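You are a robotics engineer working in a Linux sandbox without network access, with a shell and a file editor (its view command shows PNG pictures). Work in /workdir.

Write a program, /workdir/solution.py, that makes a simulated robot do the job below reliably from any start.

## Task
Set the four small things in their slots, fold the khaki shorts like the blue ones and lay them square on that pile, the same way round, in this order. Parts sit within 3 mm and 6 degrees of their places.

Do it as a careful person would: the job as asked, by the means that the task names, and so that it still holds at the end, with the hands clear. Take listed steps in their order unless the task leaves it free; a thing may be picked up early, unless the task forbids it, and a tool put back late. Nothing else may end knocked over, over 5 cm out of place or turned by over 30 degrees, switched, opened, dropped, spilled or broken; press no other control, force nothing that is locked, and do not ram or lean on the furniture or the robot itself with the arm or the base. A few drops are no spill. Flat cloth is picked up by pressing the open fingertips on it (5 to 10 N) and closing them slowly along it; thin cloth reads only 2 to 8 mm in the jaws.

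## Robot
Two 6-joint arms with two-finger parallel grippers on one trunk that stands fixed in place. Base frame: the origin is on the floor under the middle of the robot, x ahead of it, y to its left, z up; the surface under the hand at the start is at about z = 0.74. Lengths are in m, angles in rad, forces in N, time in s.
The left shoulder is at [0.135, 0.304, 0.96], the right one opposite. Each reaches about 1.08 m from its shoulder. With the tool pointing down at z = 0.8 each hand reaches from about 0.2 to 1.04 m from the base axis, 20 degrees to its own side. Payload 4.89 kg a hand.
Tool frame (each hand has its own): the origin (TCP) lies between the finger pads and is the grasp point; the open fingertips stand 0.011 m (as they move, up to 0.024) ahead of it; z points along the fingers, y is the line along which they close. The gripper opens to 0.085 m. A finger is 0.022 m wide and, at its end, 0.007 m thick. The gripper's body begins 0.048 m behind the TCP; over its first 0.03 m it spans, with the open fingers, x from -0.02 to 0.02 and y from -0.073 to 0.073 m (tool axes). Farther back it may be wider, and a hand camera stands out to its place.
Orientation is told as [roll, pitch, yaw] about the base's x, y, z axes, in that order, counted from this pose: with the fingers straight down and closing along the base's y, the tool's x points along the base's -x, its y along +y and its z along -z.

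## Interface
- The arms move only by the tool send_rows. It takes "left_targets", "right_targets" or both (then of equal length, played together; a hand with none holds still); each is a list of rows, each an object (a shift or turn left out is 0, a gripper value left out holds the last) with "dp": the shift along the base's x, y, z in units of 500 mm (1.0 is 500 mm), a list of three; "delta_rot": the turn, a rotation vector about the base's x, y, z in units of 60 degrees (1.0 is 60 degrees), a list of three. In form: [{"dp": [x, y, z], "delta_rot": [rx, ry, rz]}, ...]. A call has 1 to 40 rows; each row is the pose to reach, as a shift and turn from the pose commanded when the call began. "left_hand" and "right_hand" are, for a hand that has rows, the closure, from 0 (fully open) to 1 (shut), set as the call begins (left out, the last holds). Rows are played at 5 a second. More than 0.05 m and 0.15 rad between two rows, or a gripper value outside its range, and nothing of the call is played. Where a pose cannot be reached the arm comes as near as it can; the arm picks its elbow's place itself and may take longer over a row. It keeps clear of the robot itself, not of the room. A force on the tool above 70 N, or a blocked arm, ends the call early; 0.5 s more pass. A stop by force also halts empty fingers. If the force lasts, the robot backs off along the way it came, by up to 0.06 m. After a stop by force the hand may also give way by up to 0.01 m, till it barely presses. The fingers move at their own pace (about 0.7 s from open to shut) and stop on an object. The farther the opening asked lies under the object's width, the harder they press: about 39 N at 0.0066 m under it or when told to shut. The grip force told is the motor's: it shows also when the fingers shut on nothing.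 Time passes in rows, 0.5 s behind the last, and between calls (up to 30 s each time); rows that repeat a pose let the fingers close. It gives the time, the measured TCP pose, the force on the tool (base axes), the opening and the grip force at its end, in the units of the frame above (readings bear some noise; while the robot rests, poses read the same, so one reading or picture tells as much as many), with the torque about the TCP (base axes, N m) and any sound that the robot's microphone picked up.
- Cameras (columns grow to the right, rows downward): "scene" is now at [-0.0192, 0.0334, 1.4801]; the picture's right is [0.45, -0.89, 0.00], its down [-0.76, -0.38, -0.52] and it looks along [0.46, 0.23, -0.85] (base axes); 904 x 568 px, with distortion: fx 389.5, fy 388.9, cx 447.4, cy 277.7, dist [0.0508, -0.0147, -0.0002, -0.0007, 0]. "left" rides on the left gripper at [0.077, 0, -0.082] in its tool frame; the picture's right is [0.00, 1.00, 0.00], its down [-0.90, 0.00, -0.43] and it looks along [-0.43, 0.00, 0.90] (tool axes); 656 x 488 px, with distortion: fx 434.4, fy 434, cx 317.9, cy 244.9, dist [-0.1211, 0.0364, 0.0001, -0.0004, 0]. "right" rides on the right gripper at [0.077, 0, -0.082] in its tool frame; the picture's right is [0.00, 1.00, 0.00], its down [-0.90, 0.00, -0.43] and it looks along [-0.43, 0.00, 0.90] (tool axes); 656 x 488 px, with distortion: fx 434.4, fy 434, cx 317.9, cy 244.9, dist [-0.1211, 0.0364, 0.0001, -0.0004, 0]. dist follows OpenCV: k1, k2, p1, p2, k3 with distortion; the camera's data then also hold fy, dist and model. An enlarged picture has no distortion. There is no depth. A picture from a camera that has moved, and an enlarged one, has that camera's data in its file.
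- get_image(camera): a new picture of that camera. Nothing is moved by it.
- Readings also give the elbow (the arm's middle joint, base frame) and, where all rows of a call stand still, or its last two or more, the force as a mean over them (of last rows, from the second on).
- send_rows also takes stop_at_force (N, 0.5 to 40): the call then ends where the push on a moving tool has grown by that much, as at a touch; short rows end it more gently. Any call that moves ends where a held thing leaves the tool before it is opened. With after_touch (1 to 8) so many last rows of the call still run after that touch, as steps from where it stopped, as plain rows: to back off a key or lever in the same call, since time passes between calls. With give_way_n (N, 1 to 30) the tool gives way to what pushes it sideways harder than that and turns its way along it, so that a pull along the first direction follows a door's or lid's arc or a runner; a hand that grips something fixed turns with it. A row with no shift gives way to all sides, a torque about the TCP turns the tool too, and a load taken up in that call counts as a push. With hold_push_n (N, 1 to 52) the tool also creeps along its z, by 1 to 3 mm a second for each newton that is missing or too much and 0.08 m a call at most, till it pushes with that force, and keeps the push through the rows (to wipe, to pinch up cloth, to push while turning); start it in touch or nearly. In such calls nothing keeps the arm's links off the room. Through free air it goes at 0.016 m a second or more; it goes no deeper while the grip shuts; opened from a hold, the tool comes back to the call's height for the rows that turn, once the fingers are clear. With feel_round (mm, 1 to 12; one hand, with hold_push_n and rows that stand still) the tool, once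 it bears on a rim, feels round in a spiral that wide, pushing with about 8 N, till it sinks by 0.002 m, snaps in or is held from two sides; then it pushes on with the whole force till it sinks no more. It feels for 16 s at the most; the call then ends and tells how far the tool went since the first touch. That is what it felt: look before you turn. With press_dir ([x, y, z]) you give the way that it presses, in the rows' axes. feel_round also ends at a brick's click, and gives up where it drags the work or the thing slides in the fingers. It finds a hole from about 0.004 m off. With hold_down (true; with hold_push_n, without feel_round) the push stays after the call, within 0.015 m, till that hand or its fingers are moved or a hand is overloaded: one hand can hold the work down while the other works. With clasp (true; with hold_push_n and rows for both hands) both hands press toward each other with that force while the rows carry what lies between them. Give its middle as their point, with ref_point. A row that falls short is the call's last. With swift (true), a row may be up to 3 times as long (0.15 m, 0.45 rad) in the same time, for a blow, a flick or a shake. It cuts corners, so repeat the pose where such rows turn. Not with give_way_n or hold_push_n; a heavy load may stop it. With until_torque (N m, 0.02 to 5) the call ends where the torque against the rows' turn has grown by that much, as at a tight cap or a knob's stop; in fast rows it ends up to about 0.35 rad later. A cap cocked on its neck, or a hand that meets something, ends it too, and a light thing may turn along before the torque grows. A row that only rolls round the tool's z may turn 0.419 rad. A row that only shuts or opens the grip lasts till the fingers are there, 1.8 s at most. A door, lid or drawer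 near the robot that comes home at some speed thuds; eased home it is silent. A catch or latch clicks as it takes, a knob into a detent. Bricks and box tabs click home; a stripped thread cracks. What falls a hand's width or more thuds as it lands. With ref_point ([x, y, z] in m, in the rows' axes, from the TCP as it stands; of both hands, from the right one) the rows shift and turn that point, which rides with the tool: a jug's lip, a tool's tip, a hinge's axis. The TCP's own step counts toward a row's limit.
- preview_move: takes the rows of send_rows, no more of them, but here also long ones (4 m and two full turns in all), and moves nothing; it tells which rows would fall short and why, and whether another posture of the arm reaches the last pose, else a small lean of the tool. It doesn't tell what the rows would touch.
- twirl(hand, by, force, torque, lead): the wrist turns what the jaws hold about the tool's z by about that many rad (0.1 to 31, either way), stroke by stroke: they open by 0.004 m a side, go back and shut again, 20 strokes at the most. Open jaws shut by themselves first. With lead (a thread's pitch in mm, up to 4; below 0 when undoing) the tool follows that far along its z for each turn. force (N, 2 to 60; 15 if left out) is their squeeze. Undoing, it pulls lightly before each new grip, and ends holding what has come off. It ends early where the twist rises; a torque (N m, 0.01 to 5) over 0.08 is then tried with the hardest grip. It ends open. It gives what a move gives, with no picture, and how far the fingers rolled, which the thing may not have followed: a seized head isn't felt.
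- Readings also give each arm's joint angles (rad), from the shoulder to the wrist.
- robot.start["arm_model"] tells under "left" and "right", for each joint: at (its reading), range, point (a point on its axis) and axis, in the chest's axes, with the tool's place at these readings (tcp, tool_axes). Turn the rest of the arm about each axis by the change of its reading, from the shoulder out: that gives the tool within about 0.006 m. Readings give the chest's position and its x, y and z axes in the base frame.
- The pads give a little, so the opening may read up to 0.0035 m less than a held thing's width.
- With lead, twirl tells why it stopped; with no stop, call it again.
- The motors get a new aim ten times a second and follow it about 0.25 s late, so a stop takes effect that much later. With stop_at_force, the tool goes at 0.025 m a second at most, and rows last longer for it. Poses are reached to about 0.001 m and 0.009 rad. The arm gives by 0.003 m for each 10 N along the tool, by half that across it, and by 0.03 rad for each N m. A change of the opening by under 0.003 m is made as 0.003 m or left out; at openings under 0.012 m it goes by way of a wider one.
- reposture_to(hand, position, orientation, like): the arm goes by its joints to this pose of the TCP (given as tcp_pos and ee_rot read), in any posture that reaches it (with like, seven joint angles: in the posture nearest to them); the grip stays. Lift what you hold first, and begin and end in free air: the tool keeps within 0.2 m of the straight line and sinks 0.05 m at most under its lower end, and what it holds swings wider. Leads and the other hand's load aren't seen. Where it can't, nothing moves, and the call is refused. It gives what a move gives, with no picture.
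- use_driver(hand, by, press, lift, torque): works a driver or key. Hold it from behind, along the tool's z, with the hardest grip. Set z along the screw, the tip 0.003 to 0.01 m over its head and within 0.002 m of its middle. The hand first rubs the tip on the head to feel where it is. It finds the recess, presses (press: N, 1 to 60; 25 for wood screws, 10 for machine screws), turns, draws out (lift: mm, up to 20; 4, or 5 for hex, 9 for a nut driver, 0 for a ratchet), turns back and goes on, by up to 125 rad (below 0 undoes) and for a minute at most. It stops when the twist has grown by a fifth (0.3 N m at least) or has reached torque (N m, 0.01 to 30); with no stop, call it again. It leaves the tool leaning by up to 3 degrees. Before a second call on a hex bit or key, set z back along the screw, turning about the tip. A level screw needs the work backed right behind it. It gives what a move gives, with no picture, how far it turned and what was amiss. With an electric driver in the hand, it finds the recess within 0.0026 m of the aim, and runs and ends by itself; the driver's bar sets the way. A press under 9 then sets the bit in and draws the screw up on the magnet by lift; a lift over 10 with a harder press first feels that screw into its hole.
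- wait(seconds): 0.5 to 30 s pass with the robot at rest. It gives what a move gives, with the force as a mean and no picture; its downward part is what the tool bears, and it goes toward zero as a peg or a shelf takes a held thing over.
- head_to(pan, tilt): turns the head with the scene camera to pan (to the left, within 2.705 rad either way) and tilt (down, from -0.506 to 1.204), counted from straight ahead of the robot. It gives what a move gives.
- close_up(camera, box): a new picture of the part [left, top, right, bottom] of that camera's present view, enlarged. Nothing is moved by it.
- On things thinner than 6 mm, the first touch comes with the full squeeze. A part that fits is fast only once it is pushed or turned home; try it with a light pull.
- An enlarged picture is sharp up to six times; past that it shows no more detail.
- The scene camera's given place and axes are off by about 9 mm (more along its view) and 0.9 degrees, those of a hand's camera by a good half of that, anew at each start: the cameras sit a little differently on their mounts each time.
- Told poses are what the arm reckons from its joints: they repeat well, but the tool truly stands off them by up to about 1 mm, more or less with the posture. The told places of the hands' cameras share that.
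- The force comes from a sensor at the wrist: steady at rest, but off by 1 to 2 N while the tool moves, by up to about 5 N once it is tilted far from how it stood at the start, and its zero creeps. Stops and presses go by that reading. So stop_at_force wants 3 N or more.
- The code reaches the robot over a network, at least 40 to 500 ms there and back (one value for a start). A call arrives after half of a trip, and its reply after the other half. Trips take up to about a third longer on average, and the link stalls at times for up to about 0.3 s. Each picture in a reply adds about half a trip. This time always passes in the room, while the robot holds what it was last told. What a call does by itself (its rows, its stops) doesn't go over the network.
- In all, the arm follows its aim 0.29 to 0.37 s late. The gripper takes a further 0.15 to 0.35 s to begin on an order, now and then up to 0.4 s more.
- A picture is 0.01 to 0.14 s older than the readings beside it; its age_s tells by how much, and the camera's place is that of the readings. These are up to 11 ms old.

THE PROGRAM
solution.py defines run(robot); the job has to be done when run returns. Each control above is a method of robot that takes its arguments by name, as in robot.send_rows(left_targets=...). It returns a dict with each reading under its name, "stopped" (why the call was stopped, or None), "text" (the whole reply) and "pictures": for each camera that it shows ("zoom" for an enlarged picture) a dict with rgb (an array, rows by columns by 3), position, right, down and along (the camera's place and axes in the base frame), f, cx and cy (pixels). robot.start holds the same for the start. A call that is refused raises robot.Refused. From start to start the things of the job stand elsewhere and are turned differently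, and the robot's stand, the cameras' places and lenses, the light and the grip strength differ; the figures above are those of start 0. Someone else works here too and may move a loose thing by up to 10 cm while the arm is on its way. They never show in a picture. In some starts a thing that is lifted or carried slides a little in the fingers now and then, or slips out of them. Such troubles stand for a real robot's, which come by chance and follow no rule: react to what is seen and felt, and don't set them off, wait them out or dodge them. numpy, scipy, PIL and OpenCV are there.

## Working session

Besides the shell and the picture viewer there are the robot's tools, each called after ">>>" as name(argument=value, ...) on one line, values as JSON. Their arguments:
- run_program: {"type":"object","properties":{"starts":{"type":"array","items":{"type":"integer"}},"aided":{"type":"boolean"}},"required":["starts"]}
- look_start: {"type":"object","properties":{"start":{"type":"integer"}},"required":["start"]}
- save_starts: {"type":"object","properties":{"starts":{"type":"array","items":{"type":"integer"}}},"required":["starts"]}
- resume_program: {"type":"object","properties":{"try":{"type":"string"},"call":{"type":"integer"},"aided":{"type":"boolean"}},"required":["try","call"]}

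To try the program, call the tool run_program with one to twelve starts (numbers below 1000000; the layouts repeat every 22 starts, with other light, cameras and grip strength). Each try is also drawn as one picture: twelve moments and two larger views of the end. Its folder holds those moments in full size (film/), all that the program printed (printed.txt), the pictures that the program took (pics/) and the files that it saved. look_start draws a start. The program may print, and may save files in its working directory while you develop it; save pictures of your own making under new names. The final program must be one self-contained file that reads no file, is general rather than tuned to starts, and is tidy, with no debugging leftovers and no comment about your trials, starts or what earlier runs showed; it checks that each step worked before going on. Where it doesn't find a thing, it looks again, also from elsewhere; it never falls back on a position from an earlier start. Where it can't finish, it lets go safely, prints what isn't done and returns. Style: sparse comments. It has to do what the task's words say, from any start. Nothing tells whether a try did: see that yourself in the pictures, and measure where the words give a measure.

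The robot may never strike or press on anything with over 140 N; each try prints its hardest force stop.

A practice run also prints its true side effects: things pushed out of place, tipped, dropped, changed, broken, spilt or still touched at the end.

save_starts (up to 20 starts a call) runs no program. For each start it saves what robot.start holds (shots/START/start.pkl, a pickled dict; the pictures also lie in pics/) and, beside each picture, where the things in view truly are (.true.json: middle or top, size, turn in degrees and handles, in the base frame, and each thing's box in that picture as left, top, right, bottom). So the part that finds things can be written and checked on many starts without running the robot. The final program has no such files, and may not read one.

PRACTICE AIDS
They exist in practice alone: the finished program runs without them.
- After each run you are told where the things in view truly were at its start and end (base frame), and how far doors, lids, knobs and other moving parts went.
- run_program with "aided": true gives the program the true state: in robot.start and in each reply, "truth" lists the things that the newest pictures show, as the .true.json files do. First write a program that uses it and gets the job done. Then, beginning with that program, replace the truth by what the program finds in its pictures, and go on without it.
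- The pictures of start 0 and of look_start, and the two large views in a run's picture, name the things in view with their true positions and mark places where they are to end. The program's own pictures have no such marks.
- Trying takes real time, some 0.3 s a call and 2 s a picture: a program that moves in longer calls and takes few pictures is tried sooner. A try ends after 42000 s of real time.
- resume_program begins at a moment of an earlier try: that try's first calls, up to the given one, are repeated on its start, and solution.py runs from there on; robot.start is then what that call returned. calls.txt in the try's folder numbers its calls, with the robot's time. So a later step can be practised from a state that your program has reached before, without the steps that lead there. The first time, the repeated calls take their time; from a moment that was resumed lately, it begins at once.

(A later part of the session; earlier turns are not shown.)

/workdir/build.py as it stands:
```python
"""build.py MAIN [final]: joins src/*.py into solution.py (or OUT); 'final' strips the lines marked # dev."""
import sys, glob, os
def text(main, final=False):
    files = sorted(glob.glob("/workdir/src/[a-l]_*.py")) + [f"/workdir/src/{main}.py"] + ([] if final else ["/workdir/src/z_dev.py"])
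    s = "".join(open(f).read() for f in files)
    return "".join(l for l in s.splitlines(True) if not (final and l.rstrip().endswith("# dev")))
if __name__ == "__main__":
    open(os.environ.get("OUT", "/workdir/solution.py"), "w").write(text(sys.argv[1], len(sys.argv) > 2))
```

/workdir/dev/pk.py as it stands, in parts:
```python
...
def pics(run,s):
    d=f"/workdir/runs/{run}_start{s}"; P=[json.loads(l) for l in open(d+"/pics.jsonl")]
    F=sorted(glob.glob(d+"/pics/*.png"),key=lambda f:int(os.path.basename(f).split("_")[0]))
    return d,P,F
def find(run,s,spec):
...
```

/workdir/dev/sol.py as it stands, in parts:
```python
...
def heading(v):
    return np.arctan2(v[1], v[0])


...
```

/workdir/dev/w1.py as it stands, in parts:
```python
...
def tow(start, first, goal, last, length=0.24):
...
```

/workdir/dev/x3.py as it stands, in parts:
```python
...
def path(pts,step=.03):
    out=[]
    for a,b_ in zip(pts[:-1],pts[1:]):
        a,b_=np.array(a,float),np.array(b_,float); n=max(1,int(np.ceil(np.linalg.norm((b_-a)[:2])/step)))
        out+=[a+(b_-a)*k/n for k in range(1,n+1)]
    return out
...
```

View /workdir/pics/m.png

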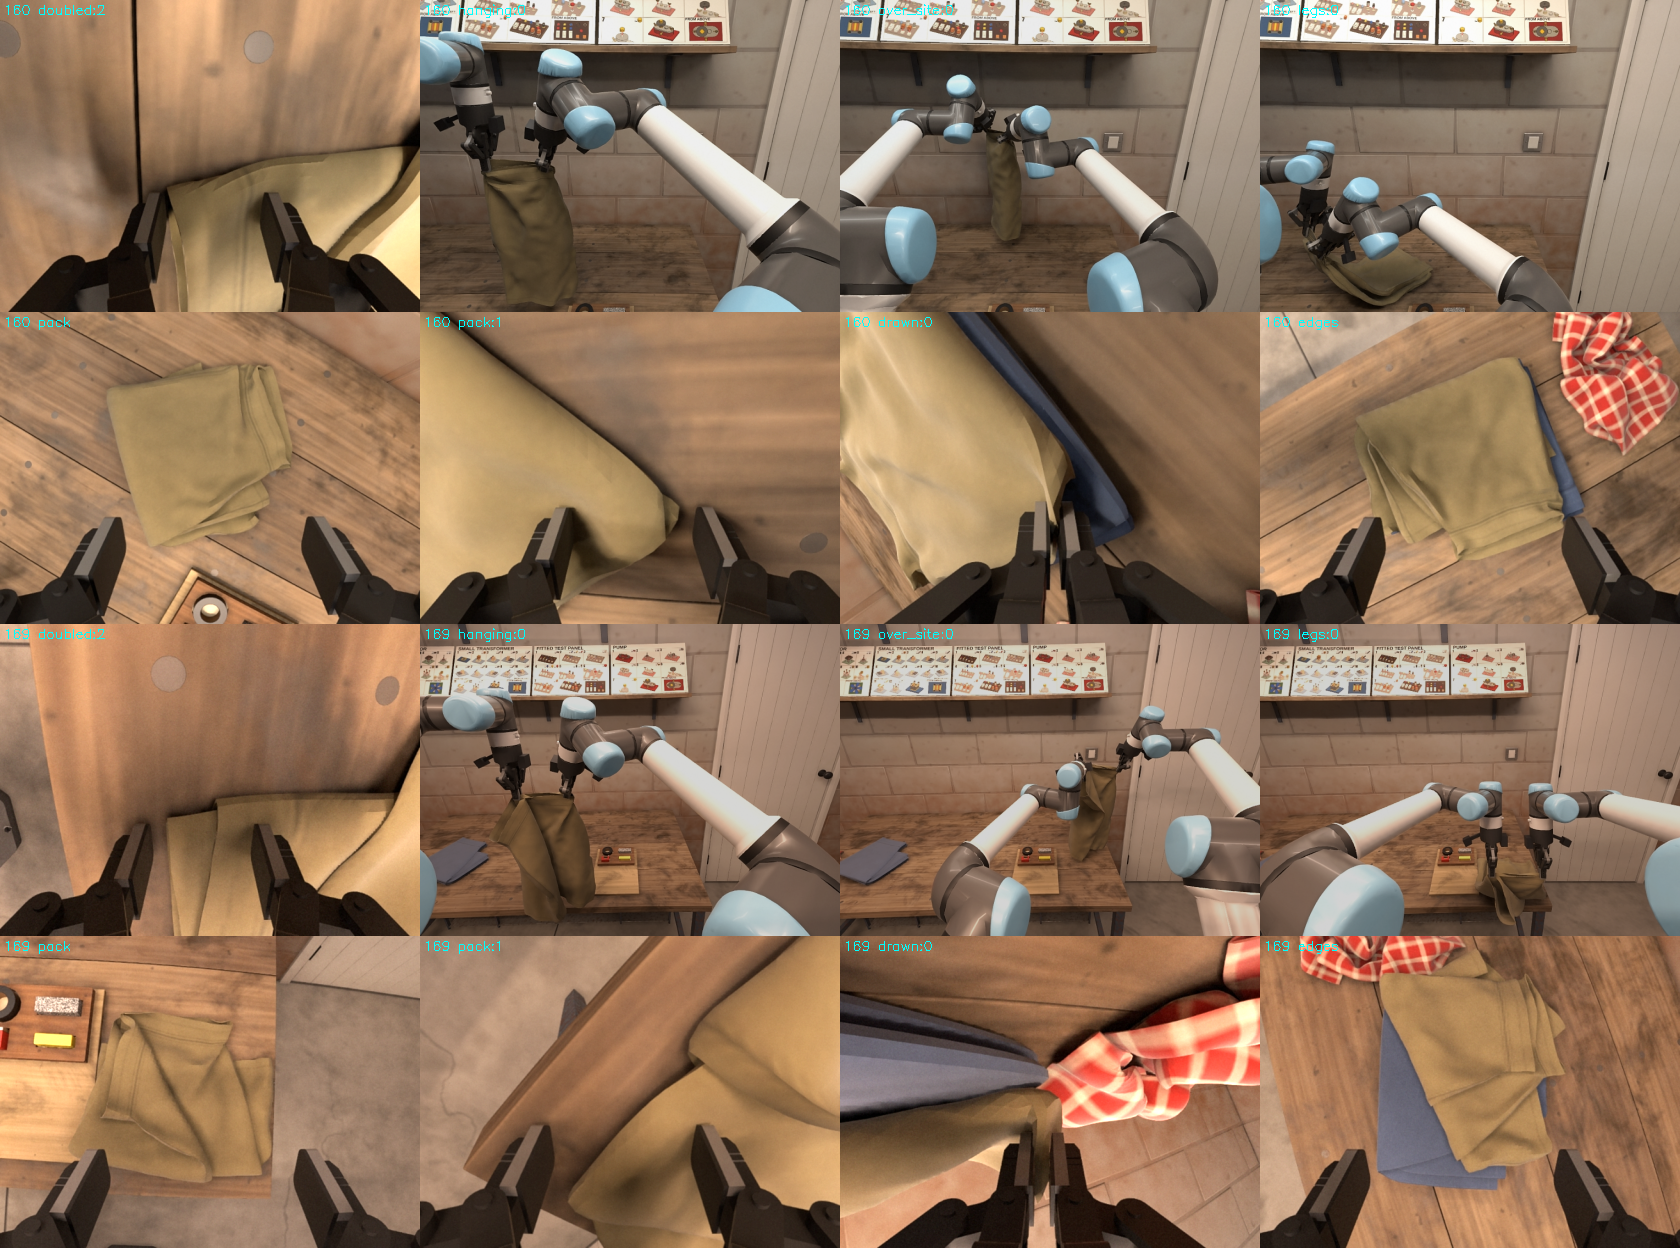

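View /workdir/runs/015_start160/film.png

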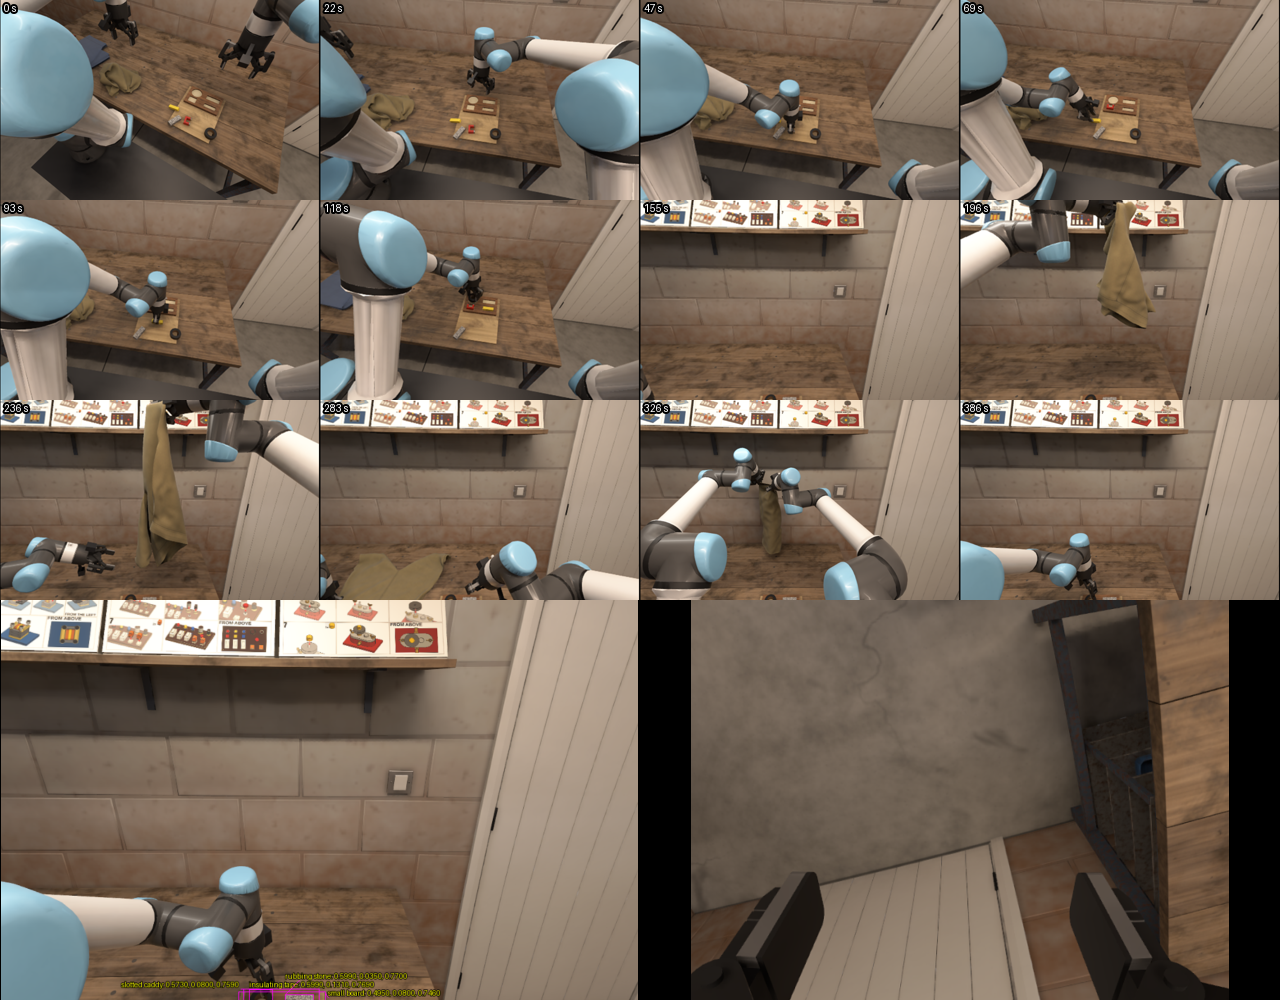

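```bash
cd /workdir && python3 dev/pk.py 015 2 656 'pile,edges' 160; python3 - <<'E'
import json
for s in (160,169):
  P=[json.loads(l) for l in open(f"/workdir/runs/015_start{s}/pics.jsonl")]
  for p in P:
    if p["t"]>(265 if s==160 else 225):
        for o in p["truth"] or []:
            if any(k in o.get("name","") for k in("khaki","blue","pile")) and (p["t"]>340 or p["t"]<275): print(s,p["t"],{k:v for k,v in o.items() if k not in("box",)})
E
sed -n '/over site/,/pack/p' runs/015_start169/log.txt | cut -c1-220; grep -B3 "over site" runs/015_start169/log.txt | cut -c1-220
```

```text
160 272.0 {'name': 'khaki work shorts', 'centre': [0.758, 0.49, 0.748], 'corners': [[0.53, 0.678, 0.748], [0.534, 0.318, 0.746], [0.94, 0.187, 0.747], [0.919, 0.797, 0.744]], 'top_z': 0.798, 'own_corners': [[0.927, 0.182, 0.741], [0.907, 0.788, 0.741], [0.53, 0.678, 0.748], [0.536, 0.317, 0.755]], 'lies_open': 0.79, 'neck': [0.537, 0.496, 0.744]}
160 274.9 {'name': 'khaki work shorts', 'centre': [0.758, 0.49, 0.748], 'corners': [[0.53, 0.678, 0.748], [0.534, 0.318, 0.746], [0.94, 0.187, 0.747], [0.919, 0.797, 0.744]], 'top_z': 0.798, 'own_corners': [[0.927, 0.182, 0.741], [0.907, 0.788, 0.741], [0.53, 0.678, 0.748], [0.536, 0.317, 0.755]], 'lies_open': 0.79, 'neck': [0.537, 0.496, 0.744]}
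160 344.4 {'name': 'khaki work shorts', 'centre': [0.821, 0.284, 0.751], 'corners': [[0.639, 0.269, 0.749], [0.8, 0.13, 0.742], [1.001, 0.238, 0.752], [0.828, 0.462, 0.751]], 'top_z': 0.779, 'own_corners': [[0.769, 0.133, 0.754], [0.81, 0.136, 0.746], [0.879, 0.131, 0.742], [0.876, 0.14, 0.76]], 'lies_open': 0.3, 'neck': [0.991, 0.255, 0.765]}
160 349.9 {'name': 'khaki work shorts', 'centre': [0.821, 0.284, 0.75], 'corners': [[0.639, 0.269, 0.749], [0.8, 0.13, 0.742], [1.001, 0.238, 0.752], [0.825, 0.463, 0.745]], 'top_z': 0.777, 'own_corners': [[0.769, 0.133, 0.754], [0.81, 0.136, 0.746], [0.879, 0.131, 0.742], [0.876, 0.14, 0.76]], 'lies_open': 0.3, 'neck': [0.991, 0.256, 0.765]}
160 360.4 {'name': 'khaki work shorts', 'centre': [0.548, 0.951, 0.783], 'corners': [[0.414, 0.828, 0.783], [0.598, 0.785, 0.774], [0.716, 1.033, 0.786], [0.458, 1.082, 0.801]], 'top_z': 0.81, 'own_corners': [[0.599, 0.787, 0.787], [0.629, 0.817, 0.776], [0.689, 0.866, 0.774], [0.672, 0.874, 0.795]], 'lies_open': 0.3, 'neck': [0.703, 1.035, 0.795]}
160 365.3 {'name': 'khaki work shorts', 'centre': [0.548, 0.95, 0.782], 'corners': [[0.413, 0.828, 0.78], [0.625, 0.805, 0.773], [0.716, 1.033, 0.786], [0.452, 1.088, 0.794]], 'top_z': 0.81, 'own_corners': [[0.599, 0.786, 0.787], [0.629, 0.817, 0.776], [0.689, 0.866, 0.774], [0.672, 0.873, 0.794]], 'lies_open': 0.3, 'neck': [0.703, 1.035, 0.795]}
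160 370.5 {'name': 'khaki work shorts', 'centre': [0.548, 0.95, 0.782], 'corners': [[0.413, 0.828, 0.78], [0.625, 0.805, 0.773], [0.716, 1.033, 0.786], [0.452, 1.088, 0.794]], 'top_z': 0.81, 'own_corners': [[0.599, 0.786, 0.787], [0.629, 0.817, 0.776], [0.689, 0.866, 0.774], [0.672, 0.873, 0.794]], 'lies_open': 0.3, 'neck': [0.703, 1.035, 0.795]}
160 373.4 {'name': 'khaki work shorts', 'centre': [0.548, 0.95, 0.782], 'corners': [[0.413, 0.828, 0.78], [0.625, 0.805, 0.773], [0.716, 1.033, 0.786], [0.452, 1.088, 0.794]], 'top_z': 0.81, 'own_corners': [[0.599, 0.786, 0.787], [0.629, 0.817, 0.776], [0.689, 0.866, 0.774], [0.672, 0.873, 0.794]], 'lies_open': 0.3, 'neck': [0.703, 1.035, 0.795]}
160 375.6 {'name': 'khaki work shorts', 'centre': [0.548, 0.95, 0.782], 'corners': [[0.413, 0.828, 0.78], [0.625, 0.805, 0.773], [0.716, 1.033, 0.786], [0.452, 1.088, 0.794]], 'top_z': 0.81, 'own_corners': [[0.599, 0.786, 0.787], [0.629, 0.817, 0.776], [0.689, 0.866, 0.774], [0.672, 0.873, 0.794]], 'lies_open': 0.3, 'neck': [0.703, 1.035, 0.795]}
160 377.6 {'name': 'khaki work shorts', 'centre': [0.548, 0.95, 0.782], 'corners': [[0.413, 0.828, 0.78], [0.625, 0.805, 0.773], [0.716, 1.033, 0.786], [0.452, 1.088, 0.794]], 'top_z': 0.81, 'own_corners': [[0.599, 0.786, 0.787], [0.629, 0.817, 0.776], [0.689, 0.866, 0.774], [0.672, 0.873, 0.794]], 'lies_open': 0.3, 'neck': [0.703, 1.035, 0.795]}
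160 380.1 {'name': 'khaki work shorts', 'centre': [0.548, 0.95, 0.782], 'corners': [[0.413, 0.828, 0.78], [0.625, 0.805, 0.773], [0.716, 1.033, 0.786], [0.452, 1.088, 0.794]], 'top_z': 0.81, 'own_corners': [[0.599, 0.786, 0.787], [0.629, 0.817, 0.776], [0.689, 0.866, 0.774], [0.672, 0.873, 0.794]], 'lies_open': 0.3, 'neck': [0.703, 1.035, 0.795]}
160 382.0 {'name': 'khaki work shorts', 'centre': [0.548, 0.95, 0.782], 'corners': [[0.413, 0.828, 0.78], [0.625, 0.805, 0.773], [0.716, 1.033, 0.786], [0.452, 1.088, 0.794]], 'top_z': 0.81, 'own_corners': [[0.599, 0.786, 0.787], [0.629, 0.817, 0.776], [0.689, 0.866, 0.774], [0.672, 0.873, 0.794]], 'lies_open': 0.3, 'neck': [0.703, 1.035, 0.795]}
160 384.1 {'name': 'khaki work shorts', 'centre': [0.548, 0.95, 0.782], 'corners': [[0.413, 0.828, 0.78], [0.625, 0.805, 0.773], [0.716, 1.033, 0.786], [0.452, 1.088, 0.794]], 'top_z': 0.81, 'own_corners': [[0.599, 0.786, 0.787], [0.629, 0.817, 0.776], [0.689, 0.866, 0.774], [0.672, 0.873, 0.794]], 'lies_open': 0.3, 'neck': [0.703, 1.035, 0.795]}
160 386.0 {'name': 'khaki work shorts', 'centre': [0.548, 0.95, 0.782], 'corners': [[0.413, 0.828, 0.78], [0.625, 0.805, 0.773], [0.716, 1.033, 0.786], [0.452, 1.088, 0.794]], 'top_z': 0.81, 'own_corners': [[0.599, 0.786, 0.787], [0.629, 0.817, 0.776], [0.689, 0.866, 0.774], [0.672, 0.873, 0.794]], 'lies_open': 0.3, 'neck': [0.703, 1.035, 0.795]}
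169 228.7 {'name': 'khaki work shorts', 'centre': [0.915, 0.495, 0.748], 'corners': [[0.717, 0.307, 0.748], [1.004, 0.206, 0.748], [1.082, 0.807, 0.748], [0.733, 0.683, 0.746]], 'top_z': 0.799, 'own_corners': [[1.07, 0.812, 0.743], [0.842, 0.22, 0.759], [0.717, 0.307, 0.748], [0.735, 0.683, 0.754]], 'lies_open': 0.67, 'neck': [0.714, 0.499, 0.742]}
169 232.2 {'name': 'khaki work shorts', 'centre': [0.915, 0.495, 0.748], 'corners': [[0.717, 0.307, 0.748], [1.004, 0.206, 0.748], [1.082, 0.807, 0.748], [0.733, 0.683, 0.746]], 'top_z': 0.799, 'own_corners': [[1.07, 0.812, 0.743], [0.842, 0.22, 0.759], [0.717, 0.307, 0.748], [0.735, 0.683, 0.754]], 'lies_open': 0.67, 'neck': [0.714, 0.499, 0.742]}
169 238.0 {'name': 'khaki work shorts', 'centre': [0.915, 0.495, 0.748], 'corners': [[0.717, 0.307, 0.748], [1.004, 0.206, 0.748], [1.082, 0.807, 0.748], [0.733, 0.683, 0.743]], 'top_z': 0.799, 'own_corners': [[1.07, 0.812, 0.743], [0.842, 0.22, 0.759], [0.717, 0.307, 0.748], [0.735, 0.683, 0.751]], 'lies_open': 0.67, 'neck': [0.714, 0.499, 0.742]}
169 244.6 {'name': 'khaki work shorts', 'centre': [0.887, 0.421, 0.75], 'corners': [[0.711, 0.318, 0.75], [1.0, 0.211, 0.747], [1.058, 0.618, 0.769], [0.94, 0.712, 0.742]], 'top_z': 0.787, 'own_corners': [[0.946, 0.715, 0.752], [0.837, 0.221, 0.761], [0.711, 0.318, 0.75], [0.724, 0.33, 0.763]], 'lies_open': 0.44, 'neck': [0.716, 0.491, 0.759]}
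169 250.9 {'name': 'khaki work shorts', 'centre': [0.88, 0.409, 0.75], 'corners': [[0.714, 0.291, 0.75], [1.006, 0.21, 0.747], [1.043, 0.606, 0.763], [0.921, 0.7, 0.741]], 'top_z': 0.789, 'own_corners': [[0.927, 0.704, 0.752], [0.843, 0.211, 0.762], [0.714, 0.291, 0.75], [0.729, 0.288, 0.761]], 'lies_open': 0.44, 'neck': [0.701, 0.461, 0.759]}
169 257.6 {'name': 'khaki work shorts', 'centre': [0.88, 0.409, 0.75], 'corners': [[0.714, 0.29, 0.749], [1.006, 0.21, 0.747], [1.043, 0.606, 0.763], [0.921, 0.7, 0.741]], 'top_z': 0.789, 'own_corners': [[0.927, 0.704, 0.752], [0.843, 0.211, 0.762], [0.714, 0.29, 0.749], [0.729, 0.286, 0.755]], 'lies_open': 0.44, 'neck': [0.701, 0.461, 0.759]}
169 266.0 {'name': 'khaki work shorts', 'centre': [0.877, 0.407, 0.75], 'corners': [[0.719, 0.28, 0.749], [1.006, 0.21, 0.747], [1.026, 0.615, 0.75], [0.919, 0.697, 0.741]], 'top_z': 0.789, 'own_corners': [[0.924, 0.701, 0.752], [0.843, 0.211, 0.762], [0.722, 0.291, 0.749], [0.722, 0.286, 0.755]], 'lies_open': 0.43, 'neck': [0.7, 0.462, 0.752]}
169 350.9 {'name': 'khaki work shorts', 'centre': [0.977, 1.014, 0.782], 'corners': [[0.857, 1.113, 0.783], [0.906, 0.822, 0.795], [1.042, 0.805, 0.769], [1.052, 1.17, 0.758]], 'top_z': 0.824, 'own_corners': [[1.042, 0.805, 0.769], [1.138, 1.005, 0.761], [1.048, 0.936, 0.8], [1.11, 0.924, 0.779]], 'lies_open': 0.3, 'neck': [1.107, 1.097, 0.776]}
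169 357.9 {'name': 'khaki work shorts', 'centre': [0.977, 1.015, 0.78], 'corners': [[0.863, 1.138, 0.8], [0.907, 0.822, 0.794], [1.042, 0.805, 0.768], [1.041, 1.185, 0.748]], 'top_z': 0.812, 'own_corners': [[1.042, 0.805, 0.768], [1.137, 1.005, 0.76], [1.05, 0.935, 0.798], [1.111, 0.924, 0.778]], 'lies_open': 0.31, 'neck': [1.106, 1.097, 0.774]}
169 371.4 {'name': 'khaki work shorts', 'centre': [0.977, 1.015, 0.78], 'corners': [[0.863, 1.138, 0.8], [0.907, 0.822, 0.794], [1.042, 0.805, 0.768], [1.041, 1.185, 0.748]], 'top_z': 0.812, 'own_corners': [[1.042, 0.805, 0.768], [1.137, 1.005, 0.76], [1.05, 0.935, 0.798], [1.111, 0.924, 0.778]], 'lies_open': 0.31, 'neck': [1.106, 1.097, 0.774]}
169 373.8 {'name': 'khaki work shorts', 'centre': [0.977, 1.015, 0.78], 'corners': [[0.863, 1.138, 0.8], [0.907, 0.822, 0.794], [1.042, 0.805, 0.768], [1.041, 1.185, 0.748]], 'top_z': 0.812, 'own_corners': [[1.042, 0.805, 0.768], [1.137, 1.005, 0.76], [1.05, 0.935, 0.798], [1.111, 0.924, 0.778]], 'lies_open': 0.31, 'neck': [1.106, 1.097, 0.774]}
169 376.8 {'name': 'khaki work shorts', 'centre': [0.977, 1.015, 0.78], 'corners': [[0.863, 1.138, 0.8], [0.907, 0.822, 0.794], [1.042, 0.805, 0.768], [1.041, 1.185, 0.748]], 'top_z': 0.812, 'own_corners': [[1.042, 0.805, 0.768], [1.137, 1.005, 0.76], [1.05, 0.935, 0.798], [1.111, 0.924, 0.778]], 'lies_open': 0.31, 'neck': [1.106, 1.097, 0.774]}
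169 378.8 {'name': 'khaki work shorts', 'centre': [0.977, 1.015, 0.78], 'corners': [[0.863, 1.138, 0.8], [0.907, 0.822, 0.794], [1.042, 0.805, 0.768], [1.041, 1.185, 0.748]], 'top_z': 0.812, 'own_corners': [[1.042, 0.805, 0.768], [1.137, 1.005, 0.76], [1.05, 0.935, 0.798], [1.111, 0.924, 0.778]], 'lies_open': 0.31, 'neck': [1.106, 1.097, 0.774]}
169 382.3 {'name': 'khaki work shorts', 'centre': [0.977, 1.015, 0.78], 'corners': [[0.863, 1.138, 0.8], [0.907, 0.822, 0.794], [1.042, 0.805, 0.768], [1.041, 1.185, 0.748]], 'top_z': 0.812, 'own_corners': [[1.042, 0.805, 0.768], [1.137, 1.005, 0.76], [1.05, 0.935, 0.798], [1.111, 0.924, 0.778]], 'lies_open': 0.31, 'neck': [1.106, 1.097, 0.774]}
169 384.4 {'name': 'khaki work shorts', 'centre': [0.977, 1.015, 0.78], 'corners': [[0.863, 1.138, 0.8], [0.907, 0.822, 0.794], [1.042, 0.805, 0.768], [1.041, 1.185, 0.748]], 'top_z': 0.812, 'own_corners': [[1.042, 0.805, 0.768], [1.137, 1.005, 0.76], [1.05, 0.935, 0.798], [1.111, 0.924, 0.778]], 'lies_open': 0.31, 'neck': [1.106, 1.097, 0.774]}
169 387.4 {'name': 'khaki work shorts', 'centre': [0.977, 1.015, 0.78], 'corners': [[0.863, 1.138, 0.8], [0.907, 0.822, 0.794], [1.042, 0.805, 0.768], [1.041, 1.185, 0.748]], 'top_z': 0.812, 'own_corners': [[1.042, 0.805, 0.768], [1.137, 1.005, 0.76], [1.05, 0.935, 0.798], [1.111, 0.924, 0.778]], 'lies_open': 0.31, 'neck': [1.106, 1.097, 0.774]}
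169 389.5 {'name': 'khaki work shorts', 'centre': [0.977, 1.015, 0.78], 'corners': [[0.863, 1.138, 0.8], [0.907, 0.822, 0.794], [1.042, 0.805, 0.768], [1.041, 1.185, 0.748]], 'top_z': 0.812, 'own_corners': [[1.042, 0.805, 0.768], [1.137, 1.005, 0.76], [1.05, 0.935, 0.798], [1.111, 0.924, 0.778]], 'lies_open': 0.31, 'neck': [1.106, 1.097, 0.774]}
[280.9|4423] over site [0.6851, -0.0543] 0.0 | L [0.905, -0.148, 1.274] [2.8, -15.4, -6.7] 0.0051 R [0.933, -0.327, 1.252] [-5.4, 18.0, 4.5] 0.0033 
[286.0|4568] ASTRAY left [0.5751, -0.0723, 1.0] 0.0257 | L [0.574, -0.066, 1.007] [-0.2, -4.4, -0.1] 0.0045 R [0.576, -0.239, 0.997] [0.9, 5.1, -0.3] 0.0033 
[286.0|4568] legs | L [0.574, -0.066, 1.007] [-0.2, -4.4, -0.1] 0.0045 R [0.576, -0.239, 0.997] [0.9, 5.1, -0.3] 0.0033 
[290.6|4705] ASTRAY right [0.9251, -0.2323, 0.785] 0.0194 | L [0.926, -0.071, 0.785] [-0.8, -0.2, -0.1] 0.0045 R [0.926, -0.24, 0.782] [-0.9, 0.3, 0.2] 0.0033 
[294.3|4832] ASTRAY left [0.9951, -0.0723, 0.8442] 0.0063 | L [0.953, -0.07, 0.784] [-0.8, 0.5, 0.2] 0.0603 R [0.966, -0.24, 0.773] [-0.5, 0.2, -0.7] 0.0597 
[294.3|4832] ASTRAY right [0.9963, -0.2399, 0.8328] 0.002 | L [0.953, -0.07, 0.784] [-0.8, 0.5, 0.2] 0.0603 R [0.966, -0.24, 0.773] [-0.5, 0.2, -0.7] 0.0597 
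[300.1|4975] pack [0.8208, -0.1817, -0.0989] 0.0088 [-0.0026, 0.0142] 0.024 -0.0221 0.0666 False | L [0.756, -0.18, 1.088] [-0.3, 1.4, 0.3] 0.0852 R [0.421, -0.6, 1.13] [0.2, -0.6, 0.1] 0.0852 
[276.1|4303] hanging 0.16 | L [0.618, 0.358, 1.284] [-0.4, -2.3, -1.1] 0.0057 R [0.619, 0.198, 1.285] [-2.0, 1.7, -0.3] 0.0087 stopped in row 5 (right hand): the force on the tool changed by as much as was asked; the 
[280.9|4423] ASTRAY left [0.9051, -0.1405, 1.28] 0.024 | L [0.905, -0.148, 1.274] [2.8, -15.4, -6.7] 0.0051 R [0.933, -0.327, 1.252] [-5.4, 18.0, 4.5] 0.0033 
[280.9|4423] ASTRAY right [0.934, -0.334, 1.2482] 0.0157 | L [0.905, -0.148, 1.274] [2.8, -15.4, -6.7] 0.0051 R [0.933, -0.327, 1.252] [-5.4, 18.0, 4.5] 0.0033 
[280.9|4423] over site [0.6851, -0.0543] 0.0 | L [0.905, -0.148, 1.274] [2.8, -15.4, -6.7] 0.0051 R [0.933, -0.327, 1.252] [-5.4, 18.0, 4.5] 0.0033 
```

View /workdir/pics/m.png

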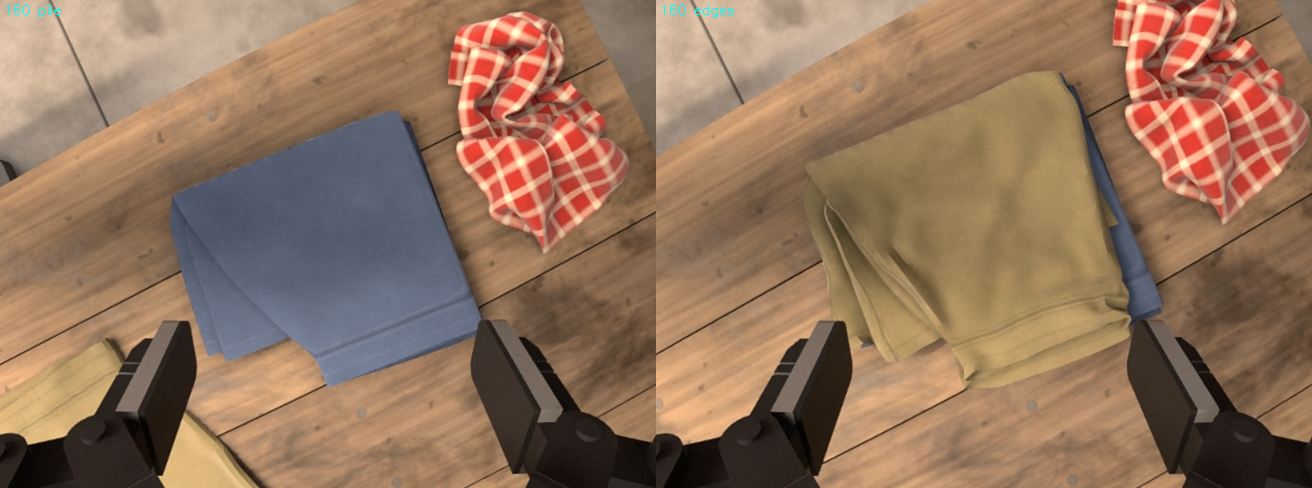

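```bash
cd /workdir && cat > dev/tr.py <<'E'
import sys,numpy as np
sys.path.insert(0,"/workdir/dev")
from pk import find
def kh(run,s,spec):
    f,p=find(run,s,spec)
    return next((o for o in (p and p["truth"]) or [] if "khaki" in o["name"]),None)
def half(run,s,n=0):
    a=kh(run,s,f"waistband:-1:{n}"); out=[]
    if not a: return
    W=np.array(a["own_corners"])[2:,:2]; l=W[:,1].argmax(); u=(W[1-l]-W[l]); L=np.linalg.norm(u); u/=L; B=np.c_[u,[-u[1],u[0]]]
    for spec in("halved:0","doubled:-1"):
        o=kh(run,s,f"{spec}:{n}")
        if o:
            Q=np.array(o["own_corners"])[2:]; r=lambda v:np.round(1000*v).astype(int).tolist()
            out.append(f"{spec[:4]} top-bottom {r((Q[l,:2]-Q[1-l,:2])@B)} z{1000*(Q[l,2]-.74):.0f} bottom moved {r((Q[1-l,:2]-W[1-l])@B)} neck {r((np.array(o['neck'][:2])-Q[1-l,:2])@B)} z{1000*(o['neck'][2]-.74):.0f}")
    print(s,n,f"L{L:.3f}"," | ".join(out))
if __name__=="__main__":
    for s in sys.argv[2].split(","):
        for n in range(3): half(sys.argv[1],s,n)
E
python3 dev/tr.py 015 154,155,160,163,164,169; grep -E "TROUBLE|verified" runs/015_start168/log.txt | cut -c1-60; grep -nE "TOP|def (level|hz|take|tip)|0\.7\b" dev/exp10.py | cut -c1-200 | head -20
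```

```text
154 0 L0.370 halv top-bottom [-23, 11] z20 bottom moved [-11, -9] neck [-170, 10] z19 | doub top-bottom [19, 28] z27 bottom moved [-4, -8] neck [-159, 5] z24
154 1 L0.369 halv top-bottom [-20, 13] z26 bottom moved [-13, -8] neck [-164, 7] z25 | doub top-bottom [20, 29] z28 bottom moved [3, -2] neck [-151, -5] z29
155 0 L0.371 halv top-bottom [-11, 19] z20 bottom moved [-9, -15] neck [-174, 10] z15 | doub top-bottom [21, 29] z21 bottom moved [-6, -13] neck [-168, 3] z18
160 0 L0.361 halv top-bottom [-14, 12] z18 bottom moved [-4, -10] neck [-174, 12] z13 | doub top-bottom [-3, 15] z27 bottom moved [24, -6] neck [-174, -9] z14
163 0 L0.375 halv top-bottom [-16, 16] z31 bottom moved [-13, -11] neck [-158, 6] z19 | doub top-bottom [30, 30] z9 bottom moved [-7, -9] neck [-149, 0] z19
163 1 L0.144 
163 2 L0.144 
164 0 L0.364 halv top-bottom [-7, 13] z23 bottom moved [-12, -13] neck [-174, 12] z15 | doub top-bottom [28, 30] z20 bottom moved [-5, -10] neck [-162, 2] z20
169 0 L0.376 halv top-bottom [-13, 12] z23 bottom moved [-11, -7] neck [-173, -3] z19 | doub top-bottom [2, 15] z21 bottom moved [16, -2] neck [-169, -21] z19
[225.0|2657] TROUBLE the waistband doesn't lie flat | L [0.6
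[252.4|2748] TROUBLE the khaki shorts weren't found | L [0.8
[280.0|2830] TROUBLE the khaki shorts weren't found | L [0.8
[307.5|2900] verified {'magnet', 'tape', 'chalk', 'stone'} |
26:def level(h, p, roll=0.0, tilt=1.57):
27:    return (np.array(p, float), aim(-SG[h] * 0.7, tilt, SG[h] * roll))
33:    lean = np.clip((r - 0.55) / height * 0.8, 0, 0.7)
39:def take(b, h, bite=0.025):
165:            G = lean("right", c + (eu.min() - 0.013) * u + (ev.mean() + 0.013) * v, aim(yaw + 0.7, 0.15, -1.57))
176:    return np.linalg.norm((b.pos["left"] - b.pos["right"])[:2]), 0.7 * (kind == "g")
220:            p = np.array([*(q + ell * tg), np.interp(t, [0, 0.15, 0.7, 1], [0.775, 0.772 + lift, 0.772 + lift, 0.812])])
230:    b.note(b.r.head_to(pan=0.8, tilt=0.7))
```

```bash
cd /workdir && python3 dev/pk.py 015 3 540 'pack,pack:2,pack_up:0,landed:0,drawn:0,edges' 169; sed -n '/] pack \[/,/edges/p' runs/015_start169/log.txt | cut -c1-200 | head -12; sed -n 26,60p dev/exp10.py | cut -c1-220
```

```text
[300.1|4975] pack [0.8208, -0.1817, -0.0989] 0.0088 [-0.0026, 0.0142] 0.024 -0.0221 0.0666 False | L [0.756, -0.18, 1.088] [-0.3, 1.4, 0.3] 0.0852 R [0.421, -0.6, 1.13] [0.2, -0.6, 0.1] 0.0852 
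[310.2|5037] touch right | L [0.718, 0.09, 1.0] [0.1, -0.1, 0.3] 0.0852 R [0.693, -0.275, 0.764] [-0.8, -0.5, 1.4] 0.0603 stopped in row 1 (right hand): the force on the tool changed by as much as was
[313.1|5144] pinch right | L [0.718, 0.09, 1.0] [-0.1, 0.3, 0.6] 0.0852 R [0.694, -0.274, 0.767] [-0.3, 1.8, 6.8] 0.0036 
[317.8|5315] touch left | L [0.709, -0.027, 0.774] [0.1, 0.2, 0.6] 0.0603 R [0.693, -0.275, 0.774] [-0.5, 1.0, 0.0] 0.0036 stopped in row 1 (left hand): the force on the tool changed by as much as was
[320.3|5433] pinch left | L [0.71, -0.03, 0.78] [0.8, -7.1, 8.2] 0.0075 R [0.692, -0.274, 0.774] [-0.1, 4.0, 0.4] 0.0036 
[326.1|5637] pack up 0.2418 | L [0.846, -0.042, 1.093] [-0.9, -3.6, -1.1] 0.0069 R [0.833, -0.284, 1.096] [0.2, 4.5, -0.8] 0.0036 stopped in row 5 (right hand): the force on the tool changed by as muc
[335.1|5934] landed | L [0.906, 0.542, 0.796] [-0.3, -0.4, 0.4] 0.0063 R [0.724, 0.379, 0.797] [-1.8, -0.8, 0.7] 0.0036 
[350.9|6289] drawn [0.8673, 1.1004] -0.0076 | L [0.868, 1.102, 0.815] [0.3, 0.0, 3.9] 0.0063 R [0.42, -0.601, 1.131] [-0.5, 0.3, -0.2] 0.0849 
[357.9|6370] pack [0.9879, 0.9739, -0.1291] 0.0147 [0.0148, 0.0423] 0.0359 -0.0498 0.0655 True | L [0.882, 0.88, 1.084] [-1.5, 1.9, 0.8] 0.0852 R [0.42, -0.601, 1.131] [-0.4, -0.4, -0.8] 0.0849 
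[357.9|6370] edges [-0.0026, 0.0402, 0.0277, 0.0862] [0.0489, 0.0379, 0.1869] | L [0.882, 0.88, 1.084] [-1.5, 1.9, 0.8] 0.0852 R [0.42, -0.601, 1.131] [-0.4, -0.4, -0.8] 0.0849 
def level(h, p, roll=0.0, tilt=1.57):
    return (np.array(p, float), aim(-SG[h] * 0.7, tilt, SG[h] * roll))


def view(h, p, height=0.5):
    """Pose from which the hand camera looks at p from above."""
    az = radial(h, p); r = np.linalg.norm(np.asarray(p)[:2] - BASE[h])
    lean = np.clip((r - 0.55) / height * 0.8, 0, 0.7)
    R = aim(az, lean - 0.44)
    d = np.array([np.cos(az) * np.sin(lean), np.sin(az) * np.sin(lean), -np.cos(lean)])
    return np.array([p[0], p[1], TABLE]) - height * d - R @ [0.077, 0, -0.082], R


def take(b, h, bite=0.025):
    for k in range(4):
        C, t = see(b, "scene"); c = C[C[:, 2].argmin()]
        R = level(h, c)[1]
        b.go(h, c + [0, 0, bite] - 0.12 * R[:, 2], R, grip=0, **FAST)
        C, t = see(b, h, "scene"); C2, t = see(b, h); i = C2[:, 2].argmin(); c = (C[i] + C2[i]) / 2
        p = c + [0, 0, bite] + 0.003 * R[:, 2]
        b.go(h, p, rows=3)
        b.go(h, p + [0, 0, 0.0005], grip=1, rows=4); log(b, "took", i)
        if b.width(h) > 0.01:
            b.go(h); log(b, "settled")
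        if b.width(h) > 0.001:
            return i
    raise RuntimeError("no tip")


def swap(b, A, B):
    pa, pb = b.pos[A].copy(), b.pos[B].copy()
    d0 = np.linalg.norm(pa - pb); d = min(0.42, 0.9 * d0)
    m0, m1 = (pa + pb) / 2, np.array([0.58, 0.0, 1.70 - d / 2])
    Ra, Rb0, Rb1 = b.rot[A], b.rot[B], level(B, pb, 1.57)[1]
    P = {A: [], B: []}; n = 14
```

View /workdir/pics/m.png

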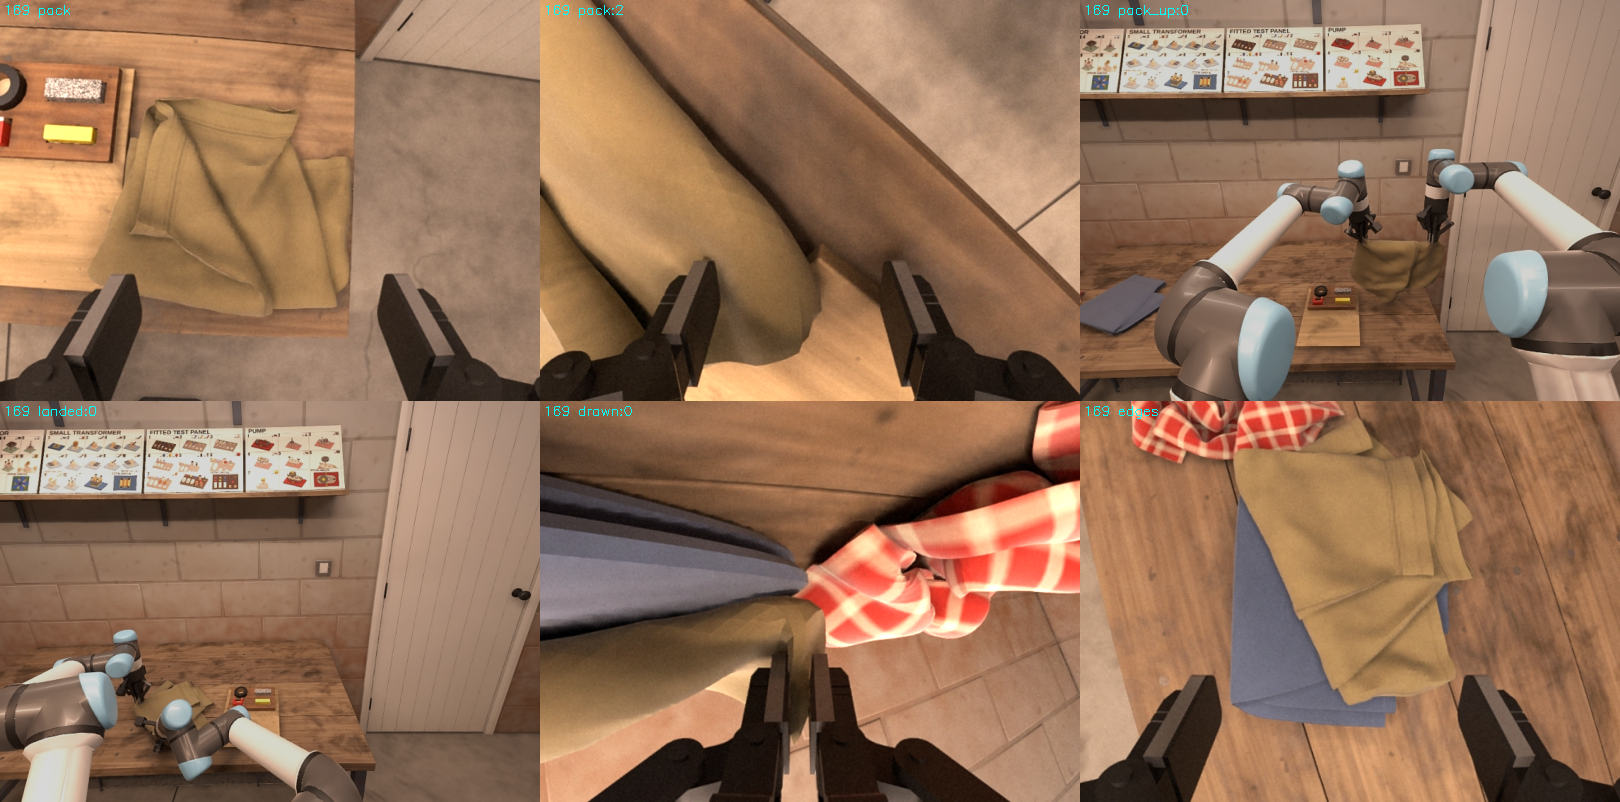

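```bash
cd /workdir/dev && cat > w2.py <<'E'
from hs import *
def trail(P,h,L):
    P=np.array([np.interp(np.linspace(0,24,500),np.arange(25),P[:,k]) for k in (0,1)]).T
    for a,b in zip(P,P[1:]):
        d=b-a; h+=np.linalg.norm(d)/L*np.sin(heading(d)-h)
    return h
for name,start,first,goal,last,real in (("169",[.906,.542],1.46,[.8673,1.1004],1.994,2.318),("160",[.826,.445],1.484,[.461,1.0875],2.204,2.156)):
    P,H=tow(np.array(start),first,np.array(goal),last)
    print(name,np.round(P[::3],2).tolist(),np.round([heading(d) for d in np.diff(P,axis=0)[::3]],2),np.round(H[::3],2))
    print([ (L,round(trail(P,first,L),2)) for L in (.1,.14,.18,.21,.24,.3)],real)
E
python3 w2.py; cat w1.py | cut -c1-200; cd ..; python3 - <<'E'
import json
for l in open("/workdir/runs/015_start169/pics.jsonl"):
    p=json.loads(l)
    if 295<p["t"]<352: print(p["t"],p["cam"],[(o["centre"],o["corners"]) for o in p["truth"] or [] if "khaki" in o["name"]])
E
```

```text
169 [[0.91, 0.54], [0.99, 0.6], [1.06, 0.65], [1.08, 0.72], [1.05, 0.82], [1.01, 0.9], [0.97, 0.97], [0.93, 1.04], [0.87, 1.1]] [0.68 0.67 1.29 1.81 1.92 2.02 2.1  2.32] [1.46 1.17 1.01 1.1  1.35 1.54 1.7  1.82 1.99]
[(0.1, np.float64(2.25)), (0.14, np.float64(2.17)), (0.18, np.float64(2.09)), (0.21, np.float64(2.04)), (0.24, np.float64(1.99)), (0.3, np.float64(1.9))] 2.318
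160 [[0.83, 0.44], [0.81, 0.54], [0.78, 0.63], [0.74, 0.71], [0.7, 0.8], [0.65, 0.88], [0.59, 0.95], [0.53, 1.02], [0.46, 1.09]] [1.75 1.84 1.93 2.02 2.11 2.19 2.27 2.34] [1.48 1.58 1.68 1.77 1.86 1.95 2.04 2.12 2.2 ]
[(0.1, np.float64(2.33)), (0.14, np.float64(2.29)), (0.18, np.float64(2.26)), (0.21, np.float64(2.23)), (0.24, np.float64(2.2)), (0.3, np.float64(2.15))] 2.156
from hs import *
from h3 import BOARDS
PILES = {0: (.44,.884,4), 2: (.455,1.0,0), 4: (.928,.985,-13), 5: (.838,.965,-2), 6: (.566,.94,0), 7: (.544,.933,0), 9: (.408,.981,-2), 12: (.972,.932,-6), 14: (.52,1.113,-4), 15: (.942,.934,-17), 16:
def tow(start, first, goal, last, length=0.24):
    def way(p):
        headings = np.interp(np.linspace(0, 1, 25), np.linspace(0, 1, 9), np.r_[first, p[1:]])
        ahead = np.c_[np.cos(headings), np.sin(headings)]
        return start + length * (ahead - ahead[0]) + p[0] / 24 * (np.cumsum(ahead, 0) - (ahead + ahead[0]) / 2), headings
    def misfit(p):
        xy, headings = way(p)
        bend = np.diff(headings) * 24 / p[0] * length
        return np.r_[1000 * (xy[-1] - goal), 60 * (headings[-1] - last), 0.5 * bend, 20 * np.maximum(abs(bend) - 0.85, 0), 300 * np.maximum(np.linalg.norm(xy - SHOULDER["left"][:2], axis=1) - 1.06, 0)
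    p = least_squares(misfit, np.r_[np.linalg.norm(goal - start), np.linspace(first, last, 9)[1:]]).x
    return (*way(p), p[0])
for yaw, dy in ((-.785, .31), (-1, .31), (-.785, .27)):
  print(yaw, dy)
  for L, (px, py, pa) in PILES.items():
    bx, by = BOARDS[L]; y = by + dy; F = np.array([min(bx + .12, .06 + np.sqrt(1.04 ** 2 - (y + .42) ** 2)), y]); K = F + rot2(yaw) @ [0, .24]
    a = np.radians(pa); goal = np.array([px, py]) + rot2(a) @ (FOLDED[0] + [.015, -.02])
    xy, H, S = tow(K, yaw + DIAGONAL, goal, a + DIAGONAL)
    print("  ", L, F.round(2), "end", (xy[-1] - goal).round(3), round(np.degrees(H[-1] - a - DIAGONAL), 1), "hitch", np.degrees(np.arctan(np.diff(H) * 24 / S * .24))[::3].round(), "r", np.linalg.norm(
300.1 left [([0.805, -0.144, 0.755], [[0.695, -0.31, 0.742], [0.89, -0.316, 0.755], [0.945, -0.066, 0.761], [0.719, -0.01, 0.77]])]
310.2 right [([0.805, -0.144, 0.755], [[0.696, -0.31, 0.744], [0.89, -0.316, 0.755], [0.945, -0.066, 0.761], [0.719, -0.01, 0.77]])]
317.8 left [([0.796, -0.153, 0.754], [[0.717, -0.322, 0.746], [0.882, -0.322, 0.742], [0.936, -0.08, 0.763], [0.708, -0.02, 0.766]])]
326.1 scene [([0.858, -0.152, 0.974], [[0.845, -0.33, 1.01], [0.912, -0.317, 0.896], [0.908, 0.007, 0.912], [0.878, -0.003, 0.908]])]
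335.1 scene [([0.892, 0.412, 0.753], [[0.713, 0.354, 0.751], [0.801, 0.229, 0.759], [1.065, 0.493, 0.752], [0.934, 0.561, 0.747]])]
350.9 left [([0.977, 1.014, 0.782], [[0.857, 1.113, 0.783], [0.906, 0.822, 0.795], [1.042, 0.805, 0.769], [1.052, 1.17, 0.758]])]
```

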